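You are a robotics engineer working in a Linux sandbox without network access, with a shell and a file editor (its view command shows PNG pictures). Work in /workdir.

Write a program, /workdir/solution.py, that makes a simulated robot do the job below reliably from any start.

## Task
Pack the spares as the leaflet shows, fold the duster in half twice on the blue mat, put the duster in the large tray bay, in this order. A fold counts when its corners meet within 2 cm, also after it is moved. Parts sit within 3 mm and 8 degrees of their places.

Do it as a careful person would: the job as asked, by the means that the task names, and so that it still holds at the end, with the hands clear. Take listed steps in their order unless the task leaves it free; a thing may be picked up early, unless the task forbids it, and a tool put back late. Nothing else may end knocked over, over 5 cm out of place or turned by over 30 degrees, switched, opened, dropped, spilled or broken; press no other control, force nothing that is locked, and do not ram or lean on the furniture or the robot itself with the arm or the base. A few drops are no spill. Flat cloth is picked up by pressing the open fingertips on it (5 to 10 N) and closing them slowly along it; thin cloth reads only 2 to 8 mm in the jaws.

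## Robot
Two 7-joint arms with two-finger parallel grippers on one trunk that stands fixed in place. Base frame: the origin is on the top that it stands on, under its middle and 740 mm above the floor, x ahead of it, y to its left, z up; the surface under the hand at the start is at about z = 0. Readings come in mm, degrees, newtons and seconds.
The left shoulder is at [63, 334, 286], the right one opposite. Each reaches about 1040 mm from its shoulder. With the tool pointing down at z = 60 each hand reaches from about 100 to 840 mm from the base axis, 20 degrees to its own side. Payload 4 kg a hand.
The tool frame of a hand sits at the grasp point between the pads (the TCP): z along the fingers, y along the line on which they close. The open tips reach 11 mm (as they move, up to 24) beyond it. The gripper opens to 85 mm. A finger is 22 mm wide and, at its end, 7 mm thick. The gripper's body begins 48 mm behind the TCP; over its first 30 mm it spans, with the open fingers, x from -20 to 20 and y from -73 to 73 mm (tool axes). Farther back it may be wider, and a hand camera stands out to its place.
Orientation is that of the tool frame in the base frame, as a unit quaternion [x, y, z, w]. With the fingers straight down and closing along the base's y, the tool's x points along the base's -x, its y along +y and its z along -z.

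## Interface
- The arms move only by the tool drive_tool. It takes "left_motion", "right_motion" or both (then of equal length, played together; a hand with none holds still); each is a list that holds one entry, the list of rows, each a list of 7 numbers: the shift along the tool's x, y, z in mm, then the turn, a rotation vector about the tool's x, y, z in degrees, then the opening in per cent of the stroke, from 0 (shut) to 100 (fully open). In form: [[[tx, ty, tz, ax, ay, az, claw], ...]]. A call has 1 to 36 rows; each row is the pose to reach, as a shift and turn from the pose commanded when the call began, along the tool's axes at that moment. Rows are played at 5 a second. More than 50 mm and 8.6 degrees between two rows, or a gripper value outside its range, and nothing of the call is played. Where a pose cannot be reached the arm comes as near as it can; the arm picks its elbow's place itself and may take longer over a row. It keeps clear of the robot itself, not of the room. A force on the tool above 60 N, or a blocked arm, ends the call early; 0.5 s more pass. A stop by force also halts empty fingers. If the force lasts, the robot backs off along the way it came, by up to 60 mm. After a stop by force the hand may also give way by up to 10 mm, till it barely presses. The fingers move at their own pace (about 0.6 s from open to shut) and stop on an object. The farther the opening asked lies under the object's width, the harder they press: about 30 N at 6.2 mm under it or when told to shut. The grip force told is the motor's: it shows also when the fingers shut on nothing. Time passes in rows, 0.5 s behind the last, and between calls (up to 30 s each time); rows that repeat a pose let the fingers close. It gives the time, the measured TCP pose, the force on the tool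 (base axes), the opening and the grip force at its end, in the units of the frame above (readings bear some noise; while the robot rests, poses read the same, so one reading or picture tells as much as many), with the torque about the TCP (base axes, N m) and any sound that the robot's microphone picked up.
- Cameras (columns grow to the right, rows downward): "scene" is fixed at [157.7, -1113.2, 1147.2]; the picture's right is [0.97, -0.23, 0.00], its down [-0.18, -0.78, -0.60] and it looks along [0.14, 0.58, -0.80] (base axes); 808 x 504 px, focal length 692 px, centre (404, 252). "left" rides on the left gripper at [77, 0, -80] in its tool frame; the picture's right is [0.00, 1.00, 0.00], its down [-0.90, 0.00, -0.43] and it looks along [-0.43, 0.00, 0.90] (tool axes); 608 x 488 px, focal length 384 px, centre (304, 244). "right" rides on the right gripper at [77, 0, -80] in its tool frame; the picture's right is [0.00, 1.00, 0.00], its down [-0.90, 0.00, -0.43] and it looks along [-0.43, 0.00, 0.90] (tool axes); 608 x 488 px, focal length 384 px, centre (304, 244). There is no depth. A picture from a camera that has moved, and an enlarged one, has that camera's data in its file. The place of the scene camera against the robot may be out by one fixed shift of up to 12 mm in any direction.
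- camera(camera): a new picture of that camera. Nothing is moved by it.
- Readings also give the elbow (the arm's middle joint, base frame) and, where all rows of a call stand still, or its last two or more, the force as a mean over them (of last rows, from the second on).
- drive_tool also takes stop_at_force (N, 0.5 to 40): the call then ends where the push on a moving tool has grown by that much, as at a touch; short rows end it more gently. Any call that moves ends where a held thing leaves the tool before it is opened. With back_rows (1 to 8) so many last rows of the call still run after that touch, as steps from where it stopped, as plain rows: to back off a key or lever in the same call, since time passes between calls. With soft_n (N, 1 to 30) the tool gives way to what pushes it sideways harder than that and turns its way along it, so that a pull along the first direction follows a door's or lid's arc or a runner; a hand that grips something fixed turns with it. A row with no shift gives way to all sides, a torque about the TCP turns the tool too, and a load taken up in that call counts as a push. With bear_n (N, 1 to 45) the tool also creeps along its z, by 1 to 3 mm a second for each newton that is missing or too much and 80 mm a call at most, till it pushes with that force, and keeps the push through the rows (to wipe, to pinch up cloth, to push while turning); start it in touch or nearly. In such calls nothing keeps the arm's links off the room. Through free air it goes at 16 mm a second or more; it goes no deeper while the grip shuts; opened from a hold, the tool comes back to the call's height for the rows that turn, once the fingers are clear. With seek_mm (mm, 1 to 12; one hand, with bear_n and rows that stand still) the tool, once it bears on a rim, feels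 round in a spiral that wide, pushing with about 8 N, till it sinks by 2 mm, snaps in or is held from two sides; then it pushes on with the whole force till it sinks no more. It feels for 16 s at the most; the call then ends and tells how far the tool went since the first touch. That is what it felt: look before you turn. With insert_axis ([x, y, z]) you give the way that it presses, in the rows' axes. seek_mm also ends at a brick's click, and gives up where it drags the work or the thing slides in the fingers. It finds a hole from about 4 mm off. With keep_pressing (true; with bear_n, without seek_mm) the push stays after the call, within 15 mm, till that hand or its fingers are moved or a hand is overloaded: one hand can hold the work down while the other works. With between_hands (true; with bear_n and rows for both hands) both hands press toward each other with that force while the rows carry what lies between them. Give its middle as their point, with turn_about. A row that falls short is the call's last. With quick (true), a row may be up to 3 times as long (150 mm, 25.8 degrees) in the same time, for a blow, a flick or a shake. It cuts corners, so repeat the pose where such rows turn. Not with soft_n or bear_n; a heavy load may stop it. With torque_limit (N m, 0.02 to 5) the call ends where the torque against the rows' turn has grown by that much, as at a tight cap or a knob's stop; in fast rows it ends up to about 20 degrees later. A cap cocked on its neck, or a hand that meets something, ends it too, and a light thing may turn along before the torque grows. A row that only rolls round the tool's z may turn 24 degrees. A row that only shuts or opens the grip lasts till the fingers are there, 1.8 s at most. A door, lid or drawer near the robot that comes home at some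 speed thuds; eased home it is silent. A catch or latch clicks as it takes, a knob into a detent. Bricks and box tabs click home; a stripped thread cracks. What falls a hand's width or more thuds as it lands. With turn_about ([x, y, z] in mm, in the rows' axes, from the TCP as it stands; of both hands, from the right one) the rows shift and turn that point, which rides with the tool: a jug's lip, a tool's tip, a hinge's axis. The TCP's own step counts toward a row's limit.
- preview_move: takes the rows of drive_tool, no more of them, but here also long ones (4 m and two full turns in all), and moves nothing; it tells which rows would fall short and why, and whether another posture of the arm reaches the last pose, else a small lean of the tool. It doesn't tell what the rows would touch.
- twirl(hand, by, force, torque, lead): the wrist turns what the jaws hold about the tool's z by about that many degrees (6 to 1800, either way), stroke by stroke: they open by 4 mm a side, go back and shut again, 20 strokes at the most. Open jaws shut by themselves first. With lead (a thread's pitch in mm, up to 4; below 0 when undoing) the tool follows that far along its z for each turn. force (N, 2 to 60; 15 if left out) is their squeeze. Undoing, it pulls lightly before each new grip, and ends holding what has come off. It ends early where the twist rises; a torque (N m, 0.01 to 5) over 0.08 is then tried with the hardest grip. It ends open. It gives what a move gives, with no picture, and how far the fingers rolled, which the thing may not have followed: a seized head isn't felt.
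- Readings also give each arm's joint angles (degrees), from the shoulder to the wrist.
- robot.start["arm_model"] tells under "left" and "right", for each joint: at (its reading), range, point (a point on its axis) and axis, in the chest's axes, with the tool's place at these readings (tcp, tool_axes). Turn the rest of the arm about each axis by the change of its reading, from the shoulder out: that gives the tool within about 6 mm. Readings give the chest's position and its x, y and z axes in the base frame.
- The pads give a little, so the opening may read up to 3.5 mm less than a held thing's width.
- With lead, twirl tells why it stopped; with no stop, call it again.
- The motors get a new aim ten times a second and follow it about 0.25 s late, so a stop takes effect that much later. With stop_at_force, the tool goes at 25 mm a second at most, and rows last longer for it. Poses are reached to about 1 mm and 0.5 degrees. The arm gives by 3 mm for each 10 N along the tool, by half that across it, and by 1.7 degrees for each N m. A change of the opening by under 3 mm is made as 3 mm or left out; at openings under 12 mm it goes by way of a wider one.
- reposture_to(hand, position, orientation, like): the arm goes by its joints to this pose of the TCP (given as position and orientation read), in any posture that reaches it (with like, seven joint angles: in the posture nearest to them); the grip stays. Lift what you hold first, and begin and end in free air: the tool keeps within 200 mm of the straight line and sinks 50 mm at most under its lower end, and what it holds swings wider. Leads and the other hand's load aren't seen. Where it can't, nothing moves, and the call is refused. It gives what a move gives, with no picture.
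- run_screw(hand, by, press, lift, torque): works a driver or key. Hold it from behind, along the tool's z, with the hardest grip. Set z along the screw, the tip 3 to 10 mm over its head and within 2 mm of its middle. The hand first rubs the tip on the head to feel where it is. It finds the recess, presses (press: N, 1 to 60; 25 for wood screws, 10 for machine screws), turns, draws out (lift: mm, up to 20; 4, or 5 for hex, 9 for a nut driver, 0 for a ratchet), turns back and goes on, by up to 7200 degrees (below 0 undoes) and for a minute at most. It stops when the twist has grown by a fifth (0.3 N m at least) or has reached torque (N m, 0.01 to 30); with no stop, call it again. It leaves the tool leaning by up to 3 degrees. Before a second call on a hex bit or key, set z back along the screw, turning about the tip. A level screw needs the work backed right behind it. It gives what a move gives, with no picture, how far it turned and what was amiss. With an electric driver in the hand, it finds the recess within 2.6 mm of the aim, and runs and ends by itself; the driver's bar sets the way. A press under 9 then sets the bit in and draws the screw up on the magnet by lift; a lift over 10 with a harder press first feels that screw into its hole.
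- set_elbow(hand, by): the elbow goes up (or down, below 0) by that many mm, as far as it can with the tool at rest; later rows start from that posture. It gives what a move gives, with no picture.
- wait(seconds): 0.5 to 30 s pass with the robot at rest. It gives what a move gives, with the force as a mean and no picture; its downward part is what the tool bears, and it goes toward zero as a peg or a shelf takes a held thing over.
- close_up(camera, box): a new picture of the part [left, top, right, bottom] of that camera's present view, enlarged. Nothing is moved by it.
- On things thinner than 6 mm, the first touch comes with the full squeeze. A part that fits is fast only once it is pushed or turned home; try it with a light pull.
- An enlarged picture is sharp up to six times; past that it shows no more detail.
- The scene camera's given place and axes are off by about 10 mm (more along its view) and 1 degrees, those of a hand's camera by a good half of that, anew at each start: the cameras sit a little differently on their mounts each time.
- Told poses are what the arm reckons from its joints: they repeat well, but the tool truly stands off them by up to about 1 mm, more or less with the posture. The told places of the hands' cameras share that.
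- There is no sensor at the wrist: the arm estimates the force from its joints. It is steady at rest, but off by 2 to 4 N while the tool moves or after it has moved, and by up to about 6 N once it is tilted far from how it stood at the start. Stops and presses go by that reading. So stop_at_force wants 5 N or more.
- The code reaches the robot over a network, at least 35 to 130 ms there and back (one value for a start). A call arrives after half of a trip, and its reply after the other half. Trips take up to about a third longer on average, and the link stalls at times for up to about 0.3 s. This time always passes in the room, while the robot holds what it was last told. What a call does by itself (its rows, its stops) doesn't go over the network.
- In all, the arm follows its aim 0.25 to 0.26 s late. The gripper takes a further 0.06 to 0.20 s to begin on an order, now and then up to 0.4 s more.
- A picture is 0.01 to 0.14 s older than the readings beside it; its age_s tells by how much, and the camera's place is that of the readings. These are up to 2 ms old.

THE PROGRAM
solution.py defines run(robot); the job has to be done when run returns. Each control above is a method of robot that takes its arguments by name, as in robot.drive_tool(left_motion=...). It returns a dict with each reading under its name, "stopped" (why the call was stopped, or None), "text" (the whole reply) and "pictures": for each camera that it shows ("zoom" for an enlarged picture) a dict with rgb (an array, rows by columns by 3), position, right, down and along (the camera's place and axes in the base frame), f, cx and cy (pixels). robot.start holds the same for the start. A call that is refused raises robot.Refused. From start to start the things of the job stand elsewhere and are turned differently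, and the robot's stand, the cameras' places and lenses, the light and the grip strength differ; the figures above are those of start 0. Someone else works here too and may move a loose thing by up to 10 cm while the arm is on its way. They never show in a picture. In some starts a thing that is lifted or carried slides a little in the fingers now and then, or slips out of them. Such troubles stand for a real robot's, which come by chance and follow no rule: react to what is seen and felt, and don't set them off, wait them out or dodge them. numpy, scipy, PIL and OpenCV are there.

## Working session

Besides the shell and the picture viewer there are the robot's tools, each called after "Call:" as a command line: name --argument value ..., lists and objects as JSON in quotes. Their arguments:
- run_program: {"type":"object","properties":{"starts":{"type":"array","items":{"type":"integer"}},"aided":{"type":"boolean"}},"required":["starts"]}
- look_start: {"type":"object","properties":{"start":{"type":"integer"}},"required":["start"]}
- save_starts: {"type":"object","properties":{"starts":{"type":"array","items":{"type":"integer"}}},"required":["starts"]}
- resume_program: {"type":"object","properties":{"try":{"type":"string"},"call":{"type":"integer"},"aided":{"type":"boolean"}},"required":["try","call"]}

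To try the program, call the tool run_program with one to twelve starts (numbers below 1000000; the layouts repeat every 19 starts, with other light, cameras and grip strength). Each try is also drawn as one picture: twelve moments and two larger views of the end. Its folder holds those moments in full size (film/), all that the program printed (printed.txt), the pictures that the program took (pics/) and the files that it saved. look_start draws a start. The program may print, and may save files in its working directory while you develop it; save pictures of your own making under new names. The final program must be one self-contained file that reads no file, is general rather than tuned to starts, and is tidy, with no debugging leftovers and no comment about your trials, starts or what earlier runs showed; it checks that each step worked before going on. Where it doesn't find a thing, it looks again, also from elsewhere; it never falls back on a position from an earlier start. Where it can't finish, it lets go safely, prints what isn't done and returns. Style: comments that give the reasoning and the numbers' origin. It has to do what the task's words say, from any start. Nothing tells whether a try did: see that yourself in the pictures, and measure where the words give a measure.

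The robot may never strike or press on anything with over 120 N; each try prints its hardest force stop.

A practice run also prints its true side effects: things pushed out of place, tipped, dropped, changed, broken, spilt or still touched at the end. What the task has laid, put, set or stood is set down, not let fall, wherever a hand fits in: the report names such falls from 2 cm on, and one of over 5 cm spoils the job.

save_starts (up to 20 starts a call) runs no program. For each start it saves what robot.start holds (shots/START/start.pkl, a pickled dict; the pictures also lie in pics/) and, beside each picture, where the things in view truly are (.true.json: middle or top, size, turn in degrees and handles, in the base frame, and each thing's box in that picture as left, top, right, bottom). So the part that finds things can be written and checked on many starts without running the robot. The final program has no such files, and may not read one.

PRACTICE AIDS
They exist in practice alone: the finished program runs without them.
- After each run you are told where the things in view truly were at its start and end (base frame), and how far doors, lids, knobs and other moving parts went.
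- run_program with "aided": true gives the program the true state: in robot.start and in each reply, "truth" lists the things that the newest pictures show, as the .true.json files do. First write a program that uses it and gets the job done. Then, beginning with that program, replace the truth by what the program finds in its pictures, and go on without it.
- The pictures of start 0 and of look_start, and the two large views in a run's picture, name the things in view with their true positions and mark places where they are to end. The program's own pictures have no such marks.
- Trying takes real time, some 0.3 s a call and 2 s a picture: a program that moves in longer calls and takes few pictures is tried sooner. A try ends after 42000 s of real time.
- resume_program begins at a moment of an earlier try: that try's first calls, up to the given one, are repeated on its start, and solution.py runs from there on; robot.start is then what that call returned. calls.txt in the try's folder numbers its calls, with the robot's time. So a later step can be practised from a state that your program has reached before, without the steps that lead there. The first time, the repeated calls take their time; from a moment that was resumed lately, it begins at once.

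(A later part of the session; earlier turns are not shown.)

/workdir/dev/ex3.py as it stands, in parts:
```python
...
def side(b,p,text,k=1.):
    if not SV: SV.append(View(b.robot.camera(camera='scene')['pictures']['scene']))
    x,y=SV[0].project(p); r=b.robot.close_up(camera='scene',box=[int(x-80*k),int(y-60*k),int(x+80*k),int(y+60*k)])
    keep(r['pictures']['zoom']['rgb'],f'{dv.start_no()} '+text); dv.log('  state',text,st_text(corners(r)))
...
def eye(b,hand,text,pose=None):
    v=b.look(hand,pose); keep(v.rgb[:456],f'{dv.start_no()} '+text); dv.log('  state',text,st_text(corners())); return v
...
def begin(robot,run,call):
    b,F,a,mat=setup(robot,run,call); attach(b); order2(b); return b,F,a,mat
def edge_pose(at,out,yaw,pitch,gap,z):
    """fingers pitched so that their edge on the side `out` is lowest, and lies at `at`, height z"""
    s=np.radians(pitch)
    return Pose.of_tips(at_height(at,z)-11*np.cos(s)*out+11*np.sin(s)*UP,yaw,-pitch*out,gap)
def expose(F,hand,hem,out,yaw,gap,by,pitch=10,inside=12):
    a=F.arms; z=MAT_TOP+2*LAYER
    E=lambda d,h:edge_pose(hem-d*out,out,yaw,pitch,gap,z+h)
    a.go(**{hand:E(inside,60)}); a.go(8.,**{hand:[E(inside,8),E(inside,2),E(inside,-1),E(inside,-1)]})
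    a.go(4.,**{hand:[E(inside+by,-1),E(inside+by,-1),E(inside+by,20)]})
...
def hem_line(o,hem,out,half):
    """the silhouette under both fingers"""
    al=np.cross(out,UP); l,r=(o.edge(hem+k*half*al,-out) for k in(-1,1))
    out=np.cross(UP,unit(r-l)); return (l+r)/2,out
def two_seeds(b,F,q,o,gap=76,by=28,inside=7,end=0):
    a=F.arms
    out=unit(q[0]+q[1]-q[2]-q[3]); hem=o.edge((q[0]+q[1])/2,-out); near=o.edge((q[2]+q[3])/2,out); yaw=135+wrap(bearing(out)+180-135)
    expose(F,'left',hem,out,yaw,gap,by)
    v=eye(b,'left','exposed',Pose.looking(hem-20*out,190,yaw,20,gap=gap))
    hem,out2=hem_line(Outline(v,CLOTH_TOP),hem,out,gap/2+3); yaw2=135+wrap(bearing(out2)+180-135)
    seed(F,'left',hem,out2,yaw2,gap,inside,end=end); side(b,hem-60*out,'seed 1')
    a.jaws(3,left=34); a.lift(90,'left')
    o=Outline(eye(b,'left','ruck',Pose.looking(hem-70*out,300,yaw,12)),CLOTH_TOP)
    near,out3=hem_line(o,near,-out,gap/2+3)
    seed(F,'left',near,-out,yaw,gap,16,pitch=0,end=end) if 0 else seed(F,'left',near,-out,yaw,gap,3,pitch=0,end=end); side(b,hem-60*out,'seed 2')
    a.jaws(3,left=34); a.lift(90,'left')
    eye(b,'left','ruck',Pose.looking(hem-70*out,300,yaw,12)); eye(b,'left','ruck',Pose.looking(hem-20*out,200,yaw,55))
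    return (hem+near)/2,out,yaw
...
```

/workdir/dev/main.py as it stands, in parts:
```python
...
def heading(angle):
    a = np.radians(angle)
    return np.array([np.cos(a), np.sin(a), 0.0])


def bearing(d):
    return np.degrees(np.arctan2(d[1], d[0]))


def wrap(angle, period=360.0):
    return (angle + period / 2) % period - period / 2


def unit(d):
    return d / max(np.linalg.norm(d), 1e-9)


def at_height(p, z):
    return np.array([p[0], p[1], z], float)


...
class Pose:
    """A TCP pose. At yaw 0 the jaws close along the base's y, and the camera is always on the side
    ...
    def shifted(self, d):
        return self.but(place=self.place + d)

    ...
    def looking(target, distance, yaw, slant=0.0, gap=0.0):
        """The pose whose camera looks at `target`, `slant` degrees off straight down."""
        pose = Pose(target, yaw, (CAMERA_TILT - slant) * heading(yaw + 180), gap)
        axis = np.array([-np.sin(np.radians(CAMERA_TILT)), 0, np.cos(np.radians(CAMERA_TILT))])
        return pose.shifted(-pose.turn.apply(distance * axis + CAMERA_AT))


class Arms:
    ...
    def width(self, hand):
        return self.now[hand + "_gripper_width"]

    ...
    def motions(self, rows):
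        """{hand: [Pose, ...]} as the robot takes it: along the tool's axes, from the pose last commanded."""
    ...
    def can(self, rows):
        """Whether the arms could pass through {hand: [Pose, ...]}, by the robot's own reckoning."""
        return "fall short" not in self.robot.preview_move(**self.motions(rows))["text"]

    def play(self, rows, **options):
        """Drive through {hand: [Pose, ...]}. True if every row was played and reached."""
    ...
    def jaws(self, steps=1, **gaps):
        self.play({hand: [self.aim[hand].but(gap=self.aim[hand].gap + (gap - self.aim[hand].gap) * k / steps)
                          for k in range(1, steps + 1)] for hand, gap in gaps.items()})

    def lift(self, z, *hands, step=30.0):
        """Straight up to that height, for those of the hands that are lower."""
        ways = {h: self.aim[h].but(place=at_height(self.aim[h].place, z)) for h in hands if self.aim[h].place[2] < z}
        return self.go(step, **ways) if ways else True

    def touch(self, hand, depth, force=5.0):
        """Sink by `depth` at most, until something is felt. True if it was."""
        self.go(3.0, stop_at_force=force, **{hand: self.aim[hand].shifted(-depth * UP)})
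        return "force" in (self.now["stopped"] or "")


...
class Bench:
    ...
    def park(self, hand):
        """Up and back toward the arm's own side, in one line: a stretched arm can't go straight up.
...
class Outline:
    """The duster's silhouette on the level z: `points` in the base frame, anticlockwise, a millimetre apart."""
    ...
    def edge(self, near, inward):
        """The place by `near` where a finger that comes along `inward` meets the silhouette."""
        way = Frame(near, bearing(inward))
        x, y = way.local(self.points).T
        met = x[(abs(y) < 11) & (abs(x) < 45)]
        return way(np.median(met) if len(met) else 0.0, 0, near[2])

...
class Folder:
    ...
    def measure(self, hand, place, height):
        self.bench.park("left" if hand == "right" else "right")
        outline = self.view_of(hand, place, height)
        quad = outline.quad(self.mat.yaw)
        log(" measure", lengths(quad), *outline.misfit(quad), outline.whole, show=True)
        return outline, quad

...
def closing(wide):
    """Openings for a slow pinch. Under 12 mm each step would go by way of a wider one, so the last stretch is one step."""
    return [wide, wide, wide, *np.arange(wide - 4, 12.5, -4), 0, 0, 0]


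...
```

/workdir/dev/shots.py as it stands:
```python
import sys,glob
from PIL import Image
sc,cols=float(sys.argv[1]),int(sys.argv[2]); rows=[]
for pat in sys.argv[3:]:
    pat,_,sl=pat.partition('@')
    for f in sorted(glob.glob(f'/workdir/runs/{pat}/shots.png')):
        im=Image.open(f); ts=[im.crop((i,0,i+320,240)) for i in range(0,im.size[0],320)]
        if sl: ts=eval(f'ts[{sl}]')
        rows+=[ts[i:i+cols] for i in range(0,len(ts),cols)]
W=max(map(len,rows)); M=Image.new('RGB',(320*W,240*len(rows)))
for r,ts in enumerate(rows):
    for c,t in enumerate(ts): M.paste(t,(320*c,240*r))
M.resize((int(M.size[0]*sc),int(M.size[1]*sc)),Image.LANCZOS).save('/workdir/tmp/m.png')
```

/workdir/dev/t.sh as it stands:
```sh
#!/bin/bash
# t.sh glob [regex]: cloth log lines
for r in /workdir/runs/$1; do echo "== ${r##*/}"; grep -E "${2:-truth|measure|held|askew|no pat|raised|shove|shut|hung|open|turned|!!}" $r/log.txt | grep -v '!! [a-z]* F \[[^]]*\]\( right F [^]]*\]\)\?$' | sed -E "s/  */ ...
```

```bash
cd /workdir; cat > dev/ex4.py <<'E'
"""dev: fold 2 by a two-hand nested midline lift"""
from ex3 import *
def rigid(grips,mid,to,swing):
    R=Rotation.from_euler('z',swing,degrees=True)
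    return {h:Pose(to+R.apply(g.place-mid),g.yaw+swing,R.apply(g.lean),0.0) for h,g in grips.items()}
def rows_of(*steps): return {h:[s[h] for s in steps] for h in HANDS}
PATH=((170,163),(155,133),(118,98),(80,58),(40,23),(0,9))
def nest(b,F,o,q,by=20,gap=45,inside=5,edge=4,opts=None):
    a=F.arms; mat=b.mat
    out=unit(q[0]+q[1]-q[2]-q[3]); hem=o.edge((q[0]+q[1])/2,-out); near=o.edge((q[2]+q[3])/2,out); yaw=135+wrap(bearing(out)-135)
    if by:
        expose(F,'left',hem,out,yaw+180,gap,by)
        v=eye(b,'left','exposed',Pose.looking(hem-20*out,190,yaw,20,gap=gap))
        hem,_=hem_line(Outline(v,CLOTH_TOP),hem,out,gap/2+3)
    mid=at_height((hem+near)/2,MAT_TOP)
    ready={'left':Pose(mat(-80,20,200),yaw,gap=gap),'right':Pose(mat(120,130,200),yaw,gap=gap)}
    a.go(**ready)
    for pr,pl,swing in opts or [(p,l,s) for s in(-60,-40) for p,l in((20,10),(20,15),(25,5),(25,10),(30,0),(30,10),(35,10))]:
        E=lambda h,g:{'right':edge_pose(hem-inside*out,out,yaw,pr,g,MAT_TOP+LAYER+h),'left':edge_pose(near+edge*out,-out,yaw,pl,g,MAT_TOP+2*LAYER+h)}
        way=heading(bearing(out)+swing+90); end=mat(-15,140)
        G=E(0,0); path=[rigid(G,mid,mid+50*UP,0)]+[rigid(G,mid,at_height(end-d*way,MAT_TOP+z),swing) for d,z in PATH]
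        r=b.robot.preview_move(**a.motions(rows_of(E(70,gap),E(0,gap),*path)))['text']
        ok='fall short' not in r; dv.log('  option',pr,pl,swing,ok,'' if ok else r[:300])
        if ok: break
    else: return None
    a.go(**E(70,gap)); a.go(15.,**E(10,gap))
    for h in HANDS: a.touch(h,19)
    sunk={h:(a.aim[h].place-E(0,gap)[h].place)[2] for h in HANDS}
    a.play(rows_of(*[{h:p.shifted(sunk[h]*UP) for h,p in E(0,g).items()} for g in closing(gap)]),bear_n=8)
    dv.log('  seeded',sunk,a.width('left'),a.width('right')); side(b,mid,'pinched')
    a.go(10.,**path[0]); side(b,mid,'raised')
    a.go(15.,**rows_of(rigid(G,mid,at_height(mid,150),swing/3),path[1])); side(b,at_height(end-170*way,80),'hung')
    a.go(12.,**rows_of(*path[2:])); dv.log('  clamped',a.width('left'),a.width('right')); side(b,end-60*way,'laid')
    a.jaws(3,left=30,right=30); a.lift(120,*HANDS,step=15.)
    b.park('right'); eye(b,'left','open',Pose.looking(end-60*way,260,135,12))
    return end,way
E
cat > solution.py <<'E'
import sys; sys.path.insert(0,'/workdir/dev')
from ex4 import *
def run(robot):
    b,F,a,mat=begin(robot,'143_start5',153); tray=b.tray
    o,q=F.measure('left',mat(30,85),500)
    r=nest(b,F,o,q)
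    if r:
        end,way=r; eye(b,'left','ridge',Pose.looking(end-20*way,200,135+wrap(bearing(way)-135),40))
E
```

```text
(no output)
```

Call:
resume_program --try "143_start5" --call 153 --aided true

```text
start 5: the program ran to its end; ended at 382 s after 23 calls; force stops 0; side effects: none; picture: runs/146_start5/film.png
truly, at the start (base frame, mm): spares tray middle [389.0, -438.0, 12.0], turned -45.0 degrees; red wire nozzle middle [598.0, -586.0, 23.0], turned -48.0 degrees; yellow wire nozzle middle [369.0, -655.0, 23.0], turned -57.0 degrees; green wire nozzle middle [518.0, -644.0, 23.0], turned -29.0 degrees; spare sensor middle [606.0, -453.0, 23.0], turned -54.0 degrees; oil dropper middle [685.0, -488.0, 37.0], turned -16.0 degrees; grease pot middle [466.0, -682.0, 16.0], turned -34.0 degrees; test wire spool middle [532.0, -559.0, 17.0], turned -41.0 degrees; fuse pack middle [566.0, -499.0, 16.0], turned -11.0 degrees; duster middle [184.0, -192.0, 23.0], its own corners [[86.0, -217.0, 16.0], [173.0, -241.0, 5.0], [193.0, -240.0, 18.0], [220.0, -118.0, 4.0]], 24% lying open; blue mat top [159.0, -201.0, 3.0], turned -45.0 degrees; large tray bay top [344.0, -483.0, 4.0], turned -45.0 degrees; leaflet middle [588.0, -138.0, 133.0], turned -33.0 degrees
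truly, at the end (base frame, mm): spares tray middle [389.0, -438.0, 12.0], turned -45.0 degrees; red wire nozzle middle [598.0, -586.0, 23.0], turned -48.0 degrees; yellow wire nozzle middle [369.0, -655.0, 23.0], turned -57.0 degrees; green wire nozzle middle [518.0, -644.0, 23.0], turned -29.0 degrees; spare sensor middle [606.0, -453.0, 23.0], turned -54.0 degrees; oil dropper middle [685.0, -488.0, 37.0], turned -16.0 degrees; grease pot middle [466.0, -682.0, 16.0], turned -34.0 degrees; test wire spool middle [532.0, -559.0, 17.0], turned -41.0 degrees; fuse pack middle [566.0, -499.0, 16.0], turned -11.0 degrees; duster middle [246.0, -161.0, 6.0], its own corners [[389.0, -211.0, 13.0], [388.0, -212.0, 7.0], [195.0, -16.0, 10.0], [202.0, -22.0, 9.0]], 52% lying open; blue mat top [159.0, -201.0, 3.0], turned -45.0 degrees; large tray bay top [344.0, -483.0, 4.0], turned -45.0 degrees; leaflet middle [591.0, -135.0, 133.0], turned -34.0 degrees
```

```bash
cd /workdir; bash dev/t.sh '146_*' 'state|seeded|clamped|option|!!' 330; python3 dev/shots.py 1.2 3 '146_*'
```

```text
== 146_start5
[161] state exposed 170,153,13 170,152,7 -96,155,9 -105,154,10 |275
[163] option 20 10 -60 False left hand would fall short: row 1 (row 1: the arm would meet the other arm; short by 30 mm and 2.0 degrees; another posture of the arm reaches the last pose)
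[164] option 20 15 -60 False left hand would fall short: row 1 (row 1: the arm would meet the other arm; short by 65 mm and 7.0 degrees; another posture of the arm reaches the last pose)
[165] option 25 5 -60 False left hand would fall short: row 3 (row 3: the arm would meet the other arm; short by 36 mm and 0.0 degrees; another posture of the arm reaches the last pose)
[166] option 25 10 -60 False left hand would fall short: row 1 (row 1: the arm would meet the other arm; short by 50 mm and 3.0 degrees; another posture of the arm reaches the last pose)
[167] option 30 0 -60 False left hand would fall short: row 3, 4, 5 (row 3: the arm would meet the other arm; short by 42 mm and 0.0 degrees; another posture of the arm reaches the last pose)
[168] option 30 10 -60 False left hand would fall short: row 1 (row 1: the arm would meet the other arm; short by 66 mm and 4.0 degrees; another posture of the arm reaches the last pose)
[169] option 35 10 -60 False left hand would fall short: row 1 (row 1: the arm would meet the other arm; short by 53 mm and 3.0 degrees; another posture of the arm reaches the last pose)
[170] option 20 10 -40 False left hand would fall short: row 1 (row 1: the arm would meet the other arm; short by 30 mm and 2.0 degrees; another posture of the arm reaches the last pose)
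[171] option 20 15 -40 False left hand would fall short: row 1 (row 1: the arm would meet the other arm; short by 65 mm and 7.0 degrees; another posture of the arm reaches the last pose)
[172] option 25 5 -40 False left hand would fall short: row 3 (row 3: the arm would meet the other arm; short by 36 mm and 0.0 degrees; another posture of the arm reaches the last pose)
[173] option 25 10 -40 False left hand would fall short: row 1 (row 1: the arm would meet the other arm; short by 50 mm and 3.0 degrees; another posture of the arm reaches the last pose)
[174] option 30 0 -40 False left hand would fall short: row 3, 4, 5 (row 3: the arm would meet the other arm; short by 42 mm and 0.0 degrees; another posture of the arm reaches the last pose)
[175] option 30 10 -40 False left hand would fall short: row 1 (row 1: the arm would meet the other arm; short by 66 mm and 4.0 degrees; another posture of the arm reaches the last pose)
[176] option 35 10 -40 False left hand would fall short: row 1 (row 1: the arm would meet the other arm; short by 53 mm and 3.0 degrees; another posture of the arm reaches the last pose)
```

```bash
cd /workdir; python3 - <<'E'
s=open('dev/ex4.py').read()
s=s.replace("expose(F,'left',hem,out,yaw+180,gap,by)","expose(F,'left',hem,out,yaw,gap,by)")
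s=s.replace("for pr,pl,swing in opts or [(p,l,s) for s in(-60,-40) for p,l in((20,10),(20,15),(25,5),(25,10),(30,0),(30,10),(35,10))]:",
"for pr,pl,swing,du,s0 in opts or [(p,l,-60,du,s0) for du,s0 in((0,-15),(30,-15),(-30,-15),(30,-30),(0,-30),(-50,0)) for p,l in((25,5),(25,0),(30,0))]:")
s=s.replace("path=[rigid(G,mid,mid+50*UP,0)]+","path=[rigid(G,mid,mid+45*UP+du*mat.u,s0),rigid(G,mid,mid+110*UP+du*mat.u,-45)]+")
s=s.replace("dv.log('  option',pr,pl,swing,ok,'' if ok else r[:300])","dv.log('  option',pr,pl,swing,du,s0,ok,'' if ok else r[:140])")
s=s.replace("rows_of(E(70,gap),E(0,gap),*path)","rows_of(E(30,gap),E(0,gap),*path)").replace("a.go(**E(70,gap)); a.go(15.,**E(10,gap))","a.go(**E(30,gap)); a.go(15.,**E(10,gap))")
s=s.replace("rows_of(rigid(G,mid,at_height(mid,150),swing/3),path[1])","rows_of(path[1],path[2])").replace("rows_of(*path[2:])","rows_of(*path[3:])")
open('dev/ex4.py','w').write(s)
E
```

```text
(no output)
```

Call:
resume_program --try "143_start5" --call 153 --aided true

```text
start 5: the program ran to its end; ended at 377 s after 27 calls; force stops 0; side effects: none; picture: runs/147_start5/film.png
truly, at the start (base frame, mm): spares tray middle [389.0, -438.0, 12.0], turned -45.0 degrees; red wire nozzle middle [598.0, -586.0, 23.0], turned -48.0 degrees; yellow wire nozzle middle [369.0, -655.0, 23.0], turned -57.0 degrees; green wire nozzle middle [518.0, -644.0, 23.0], turned -29.0 degrees; spare sensor middle [606.0, -453.0, 23.0], turned -54.0 degrees; oil dropper middle [685.0, -488.0, 37.0], turned -16.0 degrees; grease pot middle [466.0, -682.0, 16.0], turned -34.0 degrees; test wire spool middle [532.0, -559.0, 17.0], turned -41.0 degrees; fuse pack middle [566.0, -499.0, 16.0], turned -11.0 degrees; duster middle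 [184.0, -192.0, 23.0], its own corners [[86.0, -217.0, 16.0], [173.0, -241.0, 5.0], [193.0, -240.0, 18.0], [220.0, -118.0, 4.0]], 24% lying open; blue mat top [159.0, -201.0, 3.0], turned -45.0 degrees; large tray bay top [344.0, -483.0, 4.0], turned -45.0 degrees; leaflet middle [588.0, -138.0, 133.0], turned -33.0 degrees
truly, at the end (base frame, mm): spares tray middle [389.0, -438.0, 12.0], turned -45.0 degrees; red wire nozzle middle [598.0, -586.0, 23.0], turned -48.0 degrees; yellow wire nozzle middle [369.0, -655.0, 23.0], turned -57.0 degrees; green wire nozzle middle [518.0, -644.0, 23.0], turned -29.0 degrees; spare sensor middle [606.0, -453.0, 23.0], turned -54.0 degrees; oil dropper middle [685.0, -488.0, 37.0], turned -16.0 degrees; grease pot middle [466.0, -682.0, 16.0], turned -34.0 degrees; test wire spool middle [532.0, -559.0, 17.0], turned -41.0 degrees; fuse pack middle [566.0, -499.0, 16.0], turned -11.0 degrees; duster middle [246.0, -161.0, 6.0], its own corners [[389.0, -211.0, 13.0], [388.0, -212.0, 7.0], [195.0, -16.0, 10.0], [203.0, -23.0, 9.0]], 52% lying open; blue mat top [159.0, -201.0, 3.0], turned -45.0 degrees; large tray bay top [344.0, -483.0, 4.0], turned -45.0 degrees; leaflet middle [591.0, -135.0, 133.0], turned -34.0 degrees
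```

```bash
cd /workdir; bash dev/t.sh '147_*' 'state|seeded|clamped|option|!!' 200; python3 dev/shots.py 1.2 3 '147_*'
```

```text
== 147_start5
[161] state exposed 170,153,13 170,152,7 -94,155,9 -105,154,10 |275
[163] option 25 5 -60 0 -15 False right hand would fall short: row 1, 2 (row 1: the arm would meet the other arm; short by 35 mm and 5.0 degrees; another posture of the arm
[164] option 25 0 -60 0 -15 False left hand would fall short: row 3, 4, 5, 6 (row 3: the arm would meet the other arm; short by 17 mm and 5.0 degrees; another posture of th
[165] option 30 0 -60 0 -15 False left hand would fall short: row 3, 4, 5, 6 (row 3: the arm would meet the other arm; short by 34 mm and 11 degrees; another posture of t
[166] option 25 5 -60 30 -15 False left hand would fall short: row 3, 4, 5, 6 (row 3: the arm would meet the other arm; short by 36 mm and 11 degrees; another posture of t
[167] option 25 0 -60 30 -15 False left hand would fall short: row 3, 4, 5, 6 (row 3: the arm would meet the other arm; short by 30 mm and 10 degrees; another posture of t
[168] option 30 0 -60 30 -15 False right hand would fall short: row 1, 2 (row 1: the arm would meet the other arm; short by 26 mm and 5.0 degrees; another posture of the arm
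[169] option 25 5 -60 -30 -15 False left hand would fall short: row 3 (row 3: the arm would meet the other arm; short by 23 mm and 5.0 degrees; another posture of the arm rea
[170] option 25 0 -60 -30 -15 False left hand would fall short: row 5, 6 (row 5: the arm would meet the other arm; short by 102 mm and 13 degrees; another posture of the ar
[171] option 30 0 -60 -30 -15 False left hand would fall short: row 3, 4, 5, 6 (row 3: the arm would meet the other arm; short by 43 mm and 10 degrees; another posture of t
[172] option 25 5 -60 30 -30 False left hand would fall short: row 3, 4, 5, 6 (row 3: the arm would meet the other arm; short by 36 mm and 22 degrees; another posture of t
[173] option 25 0 -60 30 -30 False left hand would fall short: row 3, 4, 5, 6 (row 3: the arm would meet the other arm; short by 22 mm and 14 degrees; another posture of t
[174] option 30 0 -60 30 -30 False left hand would fall short: row 3, 4, 5, 6 (row 3: the arm would meet the other arm; short by 8.0 mm and 5.0 degrees; another posture of the
[175] option 25 5 -60 0 -30 False left hand would fall short: row 4, 5 (row 4: the arm would meet the other arm; short by 18 mm and 4.0 degrees; another posture of the arm 
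[176] option 25 0 -60 0 -30 False left hand would fall short: row 5, 6 (row 5: the arm would meet the other arm; short by 105 mm and 15 degrees; another posture of the ar
[177] option 30 0 -60 0 -30 False left hand would fall short: row 4, 5, 6 (row 4: the arm would meet the other arm; short by 29 mm and 7.0 degrees; another posture of the a
[178] option 25 5 -60 -50 0 False left hand would fall short: row 3 (row 3: the arm would meet the other arm; short by 24 mm and 0.0 degrees; another posture of the arm rea
[179] option 25 0 -60 -50 0 False left hand would fall short: row 5 (row 5: the arm would meet the other arm; short by 124 mm and 14 degrees; another posture of the arm r
[180] option 30 0 -60 -50 0 False left hand would fall short: row 3 (row 3: the arm would meet the other arm; short by 24 mm and 0.0 degrees; another posture of the arm rea
```

```bash
cd /workdir
cat > solution.py <<'E'
import sys; sys.path.insert(0,'/workdir/dev')
from ex4 import *
def run(robot):
    b,F,a,mat=begin(robot,'143_start5',153); tray=b.tray
    a.go(**F.ready())
    for pl,pr in((15,20),(0,30),(20,5)):
      for beta in(-45,-20,0,25,50):
        line=heading(mat.yaw+beta); yaw=135+wrap(mat.yaw+beta+180-135); txt=[]
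        for v in(20,90,160):
            for u in(-70,-10,50,100):
                def E(half,z): return {'right':edge_pose(mat(u,v)+half*line,line,yaw,pr,45,z),'left':edge_pose(mat(u,v)-half*line,-line,yaw,pl,45,z)}
                r=robot.preview_move(**a.motions(rows_of(E(120,166),E(63,166),E(63,5))))['text']
                m=re.search(r'fall short: row ([\d, ]*)\(row \d: ([^;]*)',r)
                txt.append('  ok ' if not m else (r[0]+m.group(1).replace(', ','').strip()+('o' if 'other arm' in m.group(2) else '?')).ljust(5))
            txt.append('|')
        dv.log(' option',pl,pr,str(beta).rjust(3),' '.join(txt))
E
```

```text
(no output)
```

Call:
resume_program --try "143_start5" --call 153 --aided true

```text
start 5: the program ran to its end; ended at 372 s after 182 calls; force stops 0; side effects: none; picture: runs/148_start5/film.png
truly, at the start (base frame, mm): spares tray middle [389.0, -438.0, 12.0], turned -45.0 degrees; red wire nozzle middle [598.0, -586.0, 23.0], turned -48.0 degrees; yellow wire nozzle middle [369.0, -655.0, 23.0], turned -57.0 degrees; green wire nozzle middle [518.0, -644.0, 23.0], turned -29.0 degrees; spare sensor middle [606.0, -453.0, 23.0], turned -54.0 degrees; oil dropper middle [685.0, -488.0, 37.0], turned -16.0 degrees; grease pot middle [466.0, -682.0, 16.0], turned -34.0 degrees; test wire spool middle [532.0, -559.0, 17.0], turned -41.0 degrees; fuse pack middle [566.0, -499.0, 16.0], turned -11.0 degrees; duster middle [184.0, -192.0, 23.0], its own corners [[86.0, -217.0, 16.0], [173.0, -241.0, 5.0], [193.0, -240.0, 18.0], [220.0, -118.0, 4.0]], 24% lying open; blue mat top [159.0, -201.0, 3.0], turned -45.0 degrees; large tray bay top [344.0, -483.0, 4.0], turned -45.0 degrees; leaflet middle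 [588.0, -138.0, 133.0], turned -33.0 degrees
truly, at the end (base frame, mm): spares tray middle [389.0, -438.0, 12.0], turned -45.0 degrees; red wire nozzle middle [598.0, -586.0, 23.0], turned -48.0 degrees; yellow wire nozzle middle [369.0, -655.0, 23.0], turned -57.0 degrees; green wire nozzle middle [518.0, -644.0, 23.0], turned -29.0 degrees; spare sensor middle [606.0, -453.0, 23.0], turned -54.0 degrees; oil dropper middle [685.0, -488.0, 37.0], turned -16.0 degrees; grease pot middle [466.0, -682.0, 16.0], turned -34.0 degrees; test wire spool middle [532.0, -559.0, 17.0], turned -41.0 degrees; fuse pack middle [566.0, -499.0, 16.0], turned -11.0 degrees; duster middle [249.0, -159.0, 6.0], its own corners [[394.0, -210.0, 11.0], [388.0, -211.0, 5.0], [195.0, -16.0, 9.0], [203.0, -17.0, 9.0]], 50% lying open; blue mat top [159.0, -201.0, 3.0], turned -45.0 degrees; large tray bay top [344.0, -483.0, 4.0], turned -45.0 degrees; leaflet middle [591.0, -135.0, 133.0], turned -34.0 degrees
```

```bash
cd /workdir; grep option runs/148_*/log.txt
```

```text
[155]  option 15 20 -45 r123? r123? r3?   r3?   | r123? r3?   r3?     ok  | r3?   r3?     ok    ok  |
[155]  option 15 20 -20 r3?   r3?   r3?     ok  | r3?     ok    ok    ok  |   ok    ok    ok    ok  |
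[155]  option 15 20   0 r3?     ok    ok    ok  |   ok    ok    ok    ok  |   ok    ok    ok    ok  |
[155]  option 15 20  25   ok    ok    ok    ok  |   ok    ok    ok    ok  |   ok    ok    ok    ok  |
[155]  option 15 20  50   ok    ok  l123o l123o |   ok    ok    ok    ok  |   ok    ok    ok    ok  |
[155]  option 0 30 -45 r123? r123? r3?     ok  | r123? r3?   r3?     ok  | r3?   r3?     ok    ok  |
[155]  option 0 30 -20 r23?  r3?     ok    ok  | r3?     ok    ok    ok  |   ok    ok    ok    ok  |
[155]  option 0 30   0 r3?     ok    ok    ok  |   ok    ok    ok    ok  |   ok    ok    ok    ok  |
[155]  option 0 30  25   ok    ok    ok    ok  |   ok    ok    ok    ok  |   ok    ok    ok    ok  |
[155]  option 0 30  50   ok    ok  l1o   l1o   |   ok    ok    ok    ok  |   ok    ok    ok    ok  |
[155]  option 20 5 -45 r123? r13?  r3?   r3?   | r3?   r3?   r3?     ok  |   ok    ok    ok    ok  |
[155]  option 20 5 -20 r3?   r3?   r3?   r3?   | r3?     ok    ok    ok  |   ok    ok    ok    ok  |
[155]  option 20 5   0 l1?   r3?   r3?     ok  |   ok    ok    ok    ok  |   ok    ok    ok    ok  |
[155]  option 20 5  25 l13?  r3?     ok    ok  | l1?     ok    ok    ok  |   ok    ok    ok    ok  |
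[155]  option 20 5  50   ok    ok  l123o l123o |   ok    ok    ok    ok  |   ok    ok    ok    ok  |
```

```bash
cd /workdir
python3 - <<'E'
s=open('dev/ex4.py').read()
s=s.replace("[(p,l,-60,du,s0) for du,s0 in((0,-15),(30,-15),(-30,-15),(30,-30),(0,-30),(-50,0)) for p,l in((25,5),(25,0),(30,0))]","[(p,l,-65,du,s0) for du,s0 in((0,-25),(0,-35),(-20,-30),(20,-35)) for p,l in((25,0),(30,0),(25,5))]")
s=s.replace("path=[rigid(G,mid,mid+45*UP+du*mat.u,s0),rigid(G,mid,mid+110*UP+du*mat.u,-45)]","path=[rigid(G,mid,mid+16*UP+du*mat.u+10*mat.v,s0),rigid(G,mid,mid+80*UP+du*mat.u+15*mat.v,-55)]")
s=s.replace("end=mat(-15,140)","end=mat(-20,172)")
s=s.replace("a.go(10.,**path[0]); side","a.go(10.,**rows_of(rigid(G,mid,mid+8*UP,0),path[0])); side")
open('dev/ex4.py','w').write(s)
E
cat > solution.py <<'E'
import sys; sys.path.insert(0,'/workdir/dev')
from ex4 import *
def run(robot):
    b,F,a,mat=begin(robot,'143_start5',153); tray=b.tray
    o,q=F.measure('left',mat(30,85),500)
    r=nest(b,F,o,q)
    if r:
        end,way=r; eye(b,'left','ridge',Pose.looking(end-20*way,200,135+wrap(bearing(way)-135),40))
E
```

```text
(no output)
```

Call:
resume_program --try "143_start5" --call 153 --aided true

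```text
start 5: the program ran to its end; ended at 376 s after 21 calls; force stops 0; side effects: none; picture: runs/149_start5/film.png
truly, at the start (base frame, mm): spares tray middle [389.0, -438.0, 12.0], turned -45.0 degrees; red wire nozzle middle [598.0, -586.0, 23.0], turned -48.0 degrees; yellow wire nozzle middle [369.0, -655.0, 23.0], turned -57.0 degrees; green wire nozzle middle [518.0, -644.0, 23.0], turned -29.0 degrees; spare sensor middle [606.0, -453.0, 23.0], turned -54.0 degrees; oil dropper middle [685.0, -488.0, 37.0], turned -16.0 degrees; grease pot middle [466.0, -682.0, 16.0], turned -34.0 degrees; test wire spool middle [532.0, -559.0, 17.0], turned -41.0 degrees; fuse pack middle [566.0, -499.0, 16.0], turned -11.0 degrees; duster middle [184.0, -192.0, 23.0], its own corners [[86.0, -217.0, 16.0], [173.0, -241.0, 5.0], [193.0, -240.0, 18.0], [220.0, -118.0, 4.0]], 24% lying open; blue mat top [159.0, -201.0, 3.0], turned -45.0 degrees; large tray bay top [344.0, -483.0, 4.0], turned -45.0 degrees; leaflet middle [588.0, -138.0, 133.0], turned -33.0 degrees
truly, at the end (base frame, mm): spares tray middle [389.0, -438.0, 12.0], turned -45.0 degrees; red wire nozzle middle [598.0, -586.0, 23.0], turned -48.0 degrees; yellow wire nozzle middle [369.0, -655.0, 23.0], turned -57.0 degrees; green wire nozzle middle [518.0, -644.0, 23.0], turned -29.0 degrees; spare sensor middle [606.0, -453.0, 23.0], turned -54.0 degrees; oil dropper middle [685.0, -488.0, 37.0], turned -16.0 degrees; grease pot middle [466.0, -682.0, 16.0], turned -34.0 degrees; test wire spool middle [532.0, -559.0, 17.0], turned -41.0 degrees; fuse pack middle [566.0, -499.0, 16.0], turned -11.0 degrees; duster middle [246.0, -161.0, 6.0], its own corners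 [[389.0, -211.0, 13.0], [388.0, -212.0, 7.0], [195.0, -16.0, 10.0], [202.0, -22.0, 9.0]], 52% lying open; blue mat top [159.0, -201.0, 3.0], turned -45.0 degrees; large tray bay top [344.0, -483.0, 4.0], turned -45.0 degrees; leaflet middle [591.0, -135.0, 133.0], turned -34.0 degrees
```

```bash
cd /workdir; bash dev/t.sh '149_*' 'state|seeded|clamped|option|!!' 200; python3 dev/shots.py 1.2 3 '149_*'
```

```text
== 149_start5
[161] state exposed 170,153,13 170,152,7 -96,155,9 -105,154,10 |275
[163] option 25 0 -65 0 -25 False left hand would fall short: row 4, 5, 6 (row 4: the arm would meet the other arm; short by 32 mm and 14 degrees; another posture of the 
[164] option 30 0 -65 0 -25 False left hand would fall short: row 5, 6 (row 5: the arm would meet the other arm; short by 101 mm and 9.0 degrees; another posture of the arm
[165] option 25 5 -65 0 -25 False left hand would fall short: row 5, 6 (row 5: the arm would meet the other arm; short by 91 mm and 8.0 degrees; another posture of the arm 
[166] option 25 0 -65 0 -35 False left hand would fall short: row 5, 6, 10 (row 5: the arm would meet the other arm; short by 115 mm and 10 degrees; another posture of th
[167] option 30 0 -65 0 -35 False left hand would fall short: row 5, 6 (row 5: the arm would meet the other arm; short by 100 mm and 9.0 degrees; another posture of the arm
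[168] option 25 5 -65 0 -35 False left hand would fall short: row 5, 6 (row 5: the arm would meet the other arm; short by 91 mm and 8.0 degrees; another posture of the arm 
[169] option 25 0 -65 -20 -30 False left hand would fall short: row 5, 6 (row 5: the arm would meet the other arm; short by 118 mm and 10 degrees; another posture of the ar
[170] option 30 0 -65 -20 -30 False left hand would fall short: row 5, 6 (row 5: the arm would meet the other arm; short by 99 mm and 9.0 degrees; another posture of the arm 
[171] option 25 5 -65 -20 -30 False left hand would fall short: row 5 (row 5: the arm would meet the other arm; short by 92 mm and 8.0 degrees; another posture of the arm rea
[172] option 25 0 -65 20 -35 False left hand would fall short: row 4, 5, 6 (row 4: the arm would meet the other arm; short by 19 mm and 6.0 degrees; another posture of the a
[173] option 30 0 -65 20 -35 False left hand would fall short: row 5, 6 (row 5: the arm would meet the other arm; short by 104 mm and 9.0 degrees; another posture of the arm
[174] option 25 5 -65 20 -35 False left hand would fall short: row 5, 6 (row 5: the arm would meet the other arm; short by 93 mm and 8.0 degrees; another posture of the arm 
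```

```bash
cd /workdir; python3 - <<'E'
s=open('dev/ex4.py').read()
s=s.replace("for pr,pl,swing,du,s0 in opts or [(p,l,-65,du,s0) for du,s0 in((0,-25),(0,-35),(-20,-30),(20,-35)) for p,l in((25,0),(30,0),(25,5))]:",
"for pr,pl,swing,du,s0,e in opts or [(p,l,-65,du,s0,e) for e in((-70,175,1),(20,50,-1),(-20,40,-1),(-40,215,1)) for du,s0 in((0,-35),(-20,-30)) for p,l in((25,5),(25,0),(30,0))]:")
s=s.replace("way=heading(bearing(out)+swing+90); end=mat(-20,172)","way=e[2]*heading(bearing(out)+swing+90); end=mat(*e[:2])")
s=s.replace("du,s0,ok,","du,s0,e,ok,")
open('dev/ex4.py','w').write(s)
E
```

```text
(no output)
```

Call:
resume_program --try "143_start5" --call 153 --aided true

```text
start 5: the program ran to its end; ended at 377 s after 33 calls; force stops 0; side effects: none; picture: runs/150_start5/film.png
truly, at the start (base frame, mm): spares tray middle [389.0, -438.0, 12.0], turned -45.0 degrees; red wire nozzle middle [598.0, -586.0, 23.0], turned -48.0 degrees; yellow wire nozzle middle [369.0, -655.0, 23.0], turned -57.0 degrees; green wire nozzle middle [518.0, -644.0, 23.0], turned -29.0 degrees; spare sensor middle [606.0, -453.0, 23.0], turned -54.0 degrees; oil dropper middle [685.0, -488.0, 37.0], turned -16.0 degrees; grease pot middle [466.0, -682.0, 16.0], turned -34.0 degrees; test wire spool middle [532.0, -559.0, 17.0], turned -41.0 degrees; fuse pack middle [566.0, -499.0, 16.0], turned -11.0 degrees; duster middle [184.0, -192.0, 23.0], its own corners [[86.0, -217.0, 16.0], [173.0, -241.0, 5.0], [193.0, -240.0, 18.0], [220.0, -118.0, 4.0]], 24% lying open; blue mat top [159.0, -201.0, 3.0], turned -45.0 degrees; large tray bay top [344.0, -483.0, 4.0], turned -45.0 degrees; leaflet middle [588.0, -138.0, 133.0], turned -33.0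 degrees
truly, at the end (base frame, mm): spares tray middle [389.0, -438.0, 12.0], turned -45.0 degrees; red wire nozzle middle [598.0, -586.0, 23.0], turned -48.0 degrees; yellow wire nozzle middle [369.0, -655.0, 23.0], turned -57.0 degrees; green wire nozzle middle [518.0, -644.0, 23.0], turned -29.0 degrees; spare sensor middle [606.0, -453.0, 23.0], turned -54.0 degrees; oil dropper middle [685.0, -488.0, 37.0], turned -16.0 degrees; grease pot middle [466.0, -682.0, 16.0], turned -34.0 degrees; test wire spool middle [532.0, -559.0, 17.0], turned -41.0 degrees; fuse pack middle [566.0, -499.0, 16.0], turned -11.0 degrees; duster middle [246.0, -161.0, 6.0], its own corners [[389.0, -211.0, 13.0], [388.0, -212.0, 7.0], [195.0, -16.0, 10.0], [202.0, -23.0, 9.0]], 52% lying open; blue mat top [159.0, -201.0, 3.0], turned -45.0 degrees; large tray bay top [344.0, -483.0, 4.0], turned -45.0 degrees; leaflet middle [591.0, -135.0, 133.0], turned -34.0 degrees
```

```bash
cd /workdir; bash dev/t.sh '150_*' 'state|seeded|clamped|option|!!' 130; python3 dev/shots.py 1.2 3 '150_*'
```

```text
== 150_start5
[161] state exposed 170,153,13 170,152,7 -95,154,9 -105,154,10 |275
[163] option 25 5 -65 0 -35 (-70, 175, 1) False left hand would fall short: row 5 (row 5: the arm would meet the other arm; short 
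[164] option 25 0 -65 0 -35 (-70, 175, 1) False left hand would fall short: row 5 (row 5: the arm would meet the other arm; short 
[165] option 30 0 -65 0 -35 (-70, 175, 1) False left hand would fall short: row 5, 7 (row 5: the arm would meet the other arm; sho
[166] option 25 5 -65 -20 -30 (-70, 175, 1) False left hand would fall short: row 5 (row 5: the arm would meet the other arm; shor
[167] option 25 0 -65 -20 -30 (-70, 175, 1) False left hand would fall short: row 5 (row 5: the arm would meet the other arm; shor
[168] option 30 0 -65 -20 -30 (-70, 175, 1) False left hand would fall short: row 5 (row 5: the arm would meet the other arm; shor
[169] option 25 5 -65 0 -35 (20, 50, -1) False left hand would fall short: row 5 (row 5: the arm would meet the other arm; short b
[170] option 25 0 -65 0 -35 (20, 50, -1) False left hand would fall short: row 5, 8 (row 5: the arm would meet the other arm; shor
[171] option 30 0 -65 0 -35 (20, 50, -1) False left hand would fall short: row 5, 8 (row 5: the arm would meet the other arm; shor
[172] option 25 5 -65 -20 -30 (20, 50, -1) False left hand would fall short: row 5 (row 5: the arm would meet the other arm; short
[173] option 25 0 -65 -20 -30 (20, 50, -1) False left hand would fall short: row 5 (row 5: the arm would meet the other arm; short
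[174] option 30 0 -65 -20 -30 (20, 50, -1) False left hand would fall short: row 5 (row 5: the arm would meet the other arm; short
[175] option 25 5 -65 0 -35 (-20, 40, -1) False left hand would fall short: row 8 (row 8: the arm would meet the other arm; short 
[176] option 25 0 -65 0 -35 (-20, 40, -1) False left hand would fall short: row 5 (row 5: the arm would meet the other arm; short 
[177] option 30 0 -65 0 -35 (-20, 40, -1) False left hand would fall short: row 5, 6 (row 5: the arm would meet the other arm; sho
[178] option 25 5 -65 -20 -30 (-20, 40, -1) False left hand would fall short: row 8 (row 8: the arm would meet the other arm; shor
[179] option 25 0 -65 -20 -30 (-20, 40, -1) False left hand would fall short: row 7, 8 (row 7: the arm would meet the other arm; s
[180] option 30 0 -65 -20 -30 (-20, 40, -1) False left hand would fall short: row 5, 9 (row 5: the arm would meet the other arm; s
[181] option 25 5 -65 0 -35 (-40, 215, 1) False left hand would fall short: row 5 (row 5: the arm would meet the other arm; short 
[182] option 25 0 -65 0 -35 (-40, 215, 1) False left hand would fall short: row 5 (row 5: the arm would meet the other arm; short 
[183] option 30 0 -65 0 -35 (-40, 215, 1) False left hand would fall short: row 5 (row 5: the arm would meet the other arm; short 
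[184] option 25 5 -65 -20 -30 (-40, 215, 1) False left hand would fall short: row 5 (row 5: the arm would meet the other arm; shor
[185] option 25 0 -65 -20 -30 (-40, 215, 1) False left hand would fall short: row 5 (row 5: the arm would meet the other arm; shor
[186] option 30 0 -65 -20 -30 (-40, 215, 1) False left hand would fall short: row 5 (row 5: the arm would meet the other arm; shor
```

```bash
cd /workdir; python3 - <<'E'
s=open('dev/ex4.py').read()
s=s.replace("if ok: break","if ok or len(opts or [])==1: break")
open('dev/ex4.py','w').write(s)
E
sed -i 's/r=nest(b,F,o,q)/r=nest(b,F,o,q,opts=[(25,5,-65,-20,-30,(-20,40,-1))])/' solution.py
```

```text
(no output)
```

Call:
resume_program --try "143_start5" --call 153 --aided true

```text
start 5: the program ran to its end; ended at 416 s after 30 calls; force stops 0; side effects: none; picture: runs/151_start5/film.png
truly, at the start (base frame, mm): spares tray middle [389.0, -438.0, 12.0], turned -45.0 degrees; red wire nozzle middle [598.0, -586.0, 23.0], turned -48.0 degrees; yellow wire nozzle middle [369.0, -655.0, 23.0], turned -57.0 degrees; green wire nozzle middle [518.0, -644.0, 23.0], turned -29.0 degrees; spare sensor middle [606.0, -453.0, 23.0], turned -54.0 degrees; oil dropper middle [685.0, -488.0, 37.0], turned -16.0 degrees; grease pot middle [466.0, -682.0, 16.0], turned -34.0 degrees; test wire spool middle [532.0, -559.0, 17.0], turned -41.0 degrees; fuse pack middle [566.0, -499.0, 16.0], turned -11.0 degrees; duster middle [184.0, -192.0, 23.0], its own corners [[86.0, -217.0, 16.0], [173.0, -241.0, 5.0], [193.0, -240.0, 18.0], [220.0, -118.0, 4.0]], 24% lying open; blue mat top [159.0, -201.0, 3.0], turned -45.0 degrees; large tray bay top [344.0, -483.0, 4.0], turned -45.0 degrees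; leaflet middle [588.0, -138.0, 133.0], turned -33.0 degrees
truly, at the end (base frame, mm): spares tray middle [389.0, -438.0, 12.0], turned -45.0 degrees; red wire nozzle middle [598.0, -586.0, 23.0], turned -48.0 degrees; yellow wire nozzle middle [369.0, -655.0, 23.0], turned -57.0 degrees; green wire nozzle middle [518.0, -644.0, 23.0], turned -29.0 degrees; spare sensor middle [606.0, -453.0, 23.0], turned -54.0 degrees; oil dropper middle [685.0, -488.0, 37.0], turned -16.0 degrees; grease pot middle [466.0, -682.0, 16.0], turned -34.0 degrees; test wire spool middle [532.0, -559.0, 17.0], turned -41.0 degrees; fuse pack middle [566.0, -499.0, 16.0], turned -11.0 degrees; duster middle [202.0, -60.0, 18.0], its own corners [[254.0, -146.0, 10.0], [250.0, -156.0, 9.0], [194.0, -17.0, 6.0], [209.0, -10.0, 4.0]], 26% lying open; blue mat top [159.0, -201.0, 3.0], turned -45.0 degrees; large tray bay top [344.0, -483.0, 4.0], turned -45.0 degrees; leaflet middle [591.0, -135.0, 133.0], turned -34.0 degrees
```

```bash
cd /workdir; bash dev/t.sh '151_*' 'state|seeded|clamped|option|!!' 130; python3 dev/shots.py 1.2 3 '151_*'
```

```text
== 151_start5
[161] state exposed 170,153,13 170,152,7 -94,155,9 -105,154,10 |275
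[163] option 25 5 -65 -20 -30 (-20, 40, -1) False left hand would fall short: row 8 (row 8: the arm would meet the other arm; shor
[164] !! right hand out of reach, approached as far as the arm can: row 5 (row 5: the arm would meet the other arm; short by 35 mm
[164] !! short ('r', [10.0, -15.0, 30]) ('l', [-1.0, 0.0, 1])
[165] !! right hand out of reach, approached as far as the arm can: row 2 (row 2: the arm would meet the other arm; short by 13 mm
[165] !! short ('r', [8.0, -11.0, 38]) ('l', [-1.0, 1.0, 10])
[168] !! stopped in row 3 (left hand): the arm was blocked (hand on the other arm); the commanded pose is now the measured one the
[168] seeded {'left': np.float64(1.7231008208032321), 'right': np.float64(28.31558169956433)} 43 45.2
[170] state pinched 171,152,13 170,152,7 -95,156,9 -105,154,10 |276
[171] !! stopped in row 1 (left hand): the arm was blocked (hand on the other arm); the commanded pose is now the measured one lef
[172] state raised 171,146,13 171,148,9 -97,153,8 -104,154,10 |276
[173] !! right hand out of reach, approached as far as the arm can: row 15 (row 15: the arm would meet the other arm; short by 11 
[173] !! short ('l', [8.0, -110.0, -64]) ('r', [13.0, -104.0, -69])
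[174] state hung 64,88,8 70,88,7 -101,158,9 -105,153,8 |187
[175] !! stopped in row 4 (left hand): the arm was blocked (arm near the other arm); the commanded pose is now the measured one ha
[175] clamped 2.3 0
[176] state laid 26,103,9 34,93,8 -101,164,4 -104,152,10 |153
[177] !! hardest press of base, trunk or arm so far: 63 N
[178] !! hardest press of base, trunk or arm so far: 63 N
[180] !! hardest press of base, trunk or arm so far: 63 N
[181] state open 29,104,10 33,94,9 -99,169,4 -105,153,6 |152
[182] !! hardest press of base, trunk or arm so far: 63 N
[183] state ridge 29,104,10 33,94,9 -99,169,4 -105,153,6 |152
```

View /workdir/tmp/m.png

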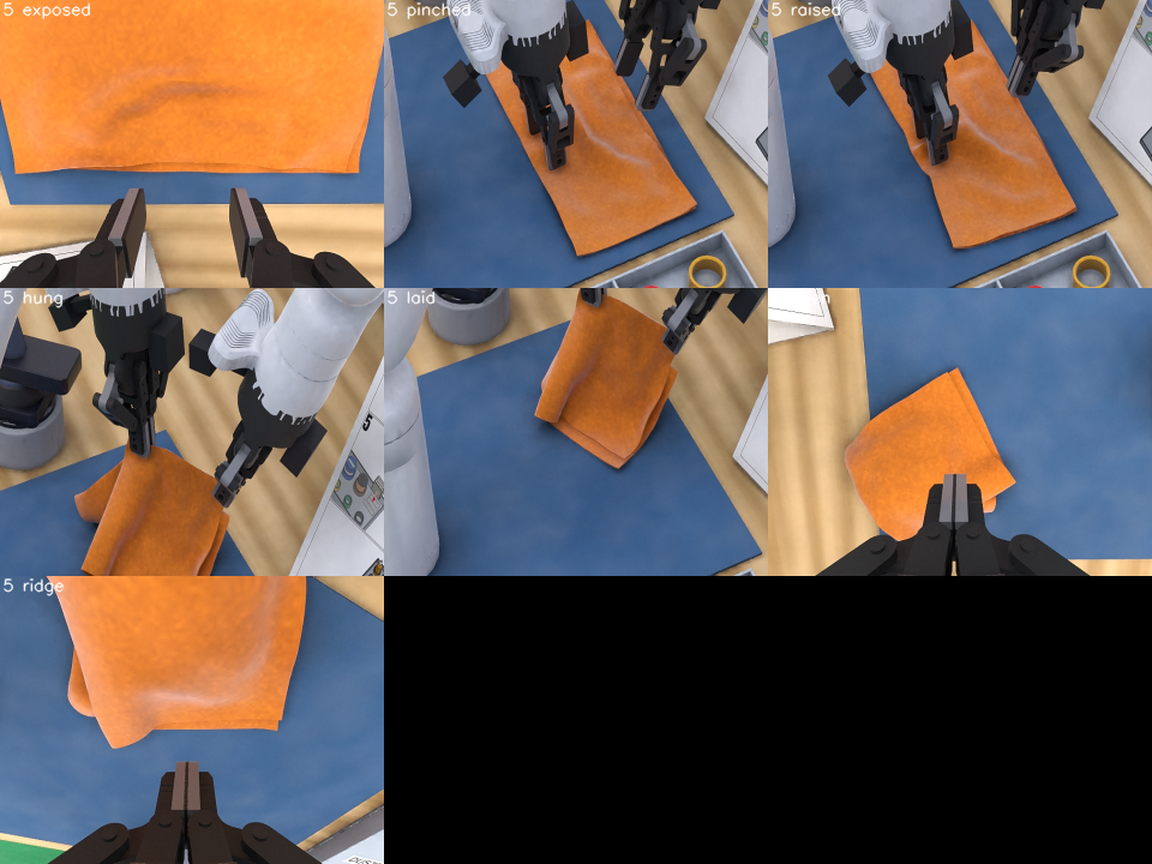

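```bash
cd /workdir
grep FLAT runs/143_*/log.txt; sed -n '/FLAT/,$p' runs/143_start5/log.txt | head -20 | cut -c1-160; sed -n 125,140p runs/143_start5/calls.txt | cut -c1-150
```

```text
runs/143_start0/log.txt:[161]  FLAT 388 144,-74,11 160,194,5 -105,216,1 -130,-54,4 |382
runs/143_start13/log.txt:[204]  FLAT 510 164,-68,4 172,207,1 -99,210,5 -110,-58,6 |387
runs/143_start2/log.txt:[159]  FLAT 368 151,-71,4 161,200,4 -104,202,5 -121,-71,4 |392
runs/143_start3/log.txt:[224]  FLAT 543 157,-77,4 150,180,17 -100,207,10 -117,-61,16 |383
runs/143_start4/log.txt:[218]  FLAT 527 149,-57,10 156,212,5 -110,216,1 -126,-57,4 |390
runs/143_start5/log.txt:[121]  FLAT 286 167,-56,4 162,221,5 -108,209,1 -103,-64,4 |389
runs/143_start6/log.txt:[131]  FLAT 309 160,-68,6 155,198,4 -117,198,1 -97,-73,16 |384
runs/143_start7/log.txt:[146]  FLAT 366 171,-62,4 159,212,1 -109,212,1 -99,-59,4 |392
[121]  FLAT 286 167,-56,4 162,221,5 -108,209,1 -103,-64,4 |389
[129]   pinched ('l', 28, 2.0) ('r', 28, 3.2)
[132]   held 2 2
[137]  truth 174,156,13 169,152,6 -105,154,9 -97,159,8 |279 0.5
[137]  measure [279.5 136.1 271.9 137.1] [2.8 5.8 0.2 1.1] 4.24 True
[149]   corner 0 [171.3 158.2] [170.6 159.5] 169,152,5 173,157,11 -99,159,9 -105,154,9 |278
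[151]   corner 1 [-99.3 159.9] [-105.4  156. ] 169,152,5 173,157,11 -99,159,9 -105,154,9 |278
[153]  truth 173,157,11 169,152,5 -105,154,9 -99,159,9 |278 0.5
[153]  measure [276.7 132.4 271.2 137.2] [2.7 4.3 0.4 0.6] 3.31 True
[158]   !! left F [ 4.7 -4.  12. ]
[159]   shoved 50 0.79 6.4 6.4
[160]   !! left F [ 1.7  1.3 13.4]
[161]   !! left F [ 5.2 -2.6 11.7]
[162]   shoved 59 0.79 3.2 3.2
[164]   raised 3.2 0 96,146,47 102,153,48 -97,160,9 -105,154,10 |211
[166]   held 3.2 -49,147,28 -51,155,28 -97,160,9 -105,154,10 |59
[169]   turned -81,149,21 -104,153,16 -99,161,9 -105,154,9 |27
[183]   smoothed -83,158,16 -101,155,11 -98,160,9 -105,154,9 |23
[190]  truth -101,157,9 -83,159,17 -106,155,9 -98,160,8 |24 0.26
[190]  measure [146.  139.6 129.7 140.6] [4.6 4.4 2.2 5.7] 4.58 True
125 294.1 s drive_tool
126 295.1 s drive_tool
127 297.5 s drive_tool
128 298.5 s drive_tool
129 308.4 s drive_tool
130 311.6 s drive_tool
131 313.5 s drive_tool
132 318.4 s drive_tool
133 320.0 s drive_tool
134 322.0 s drive_tool
135 324.1 s drive_tool
136 326.2 s drive_tool
137 326.3 s camera
138 326.6 s preview_move
139 328.8 s drive_tool
140 336.8 s drive_tool
```

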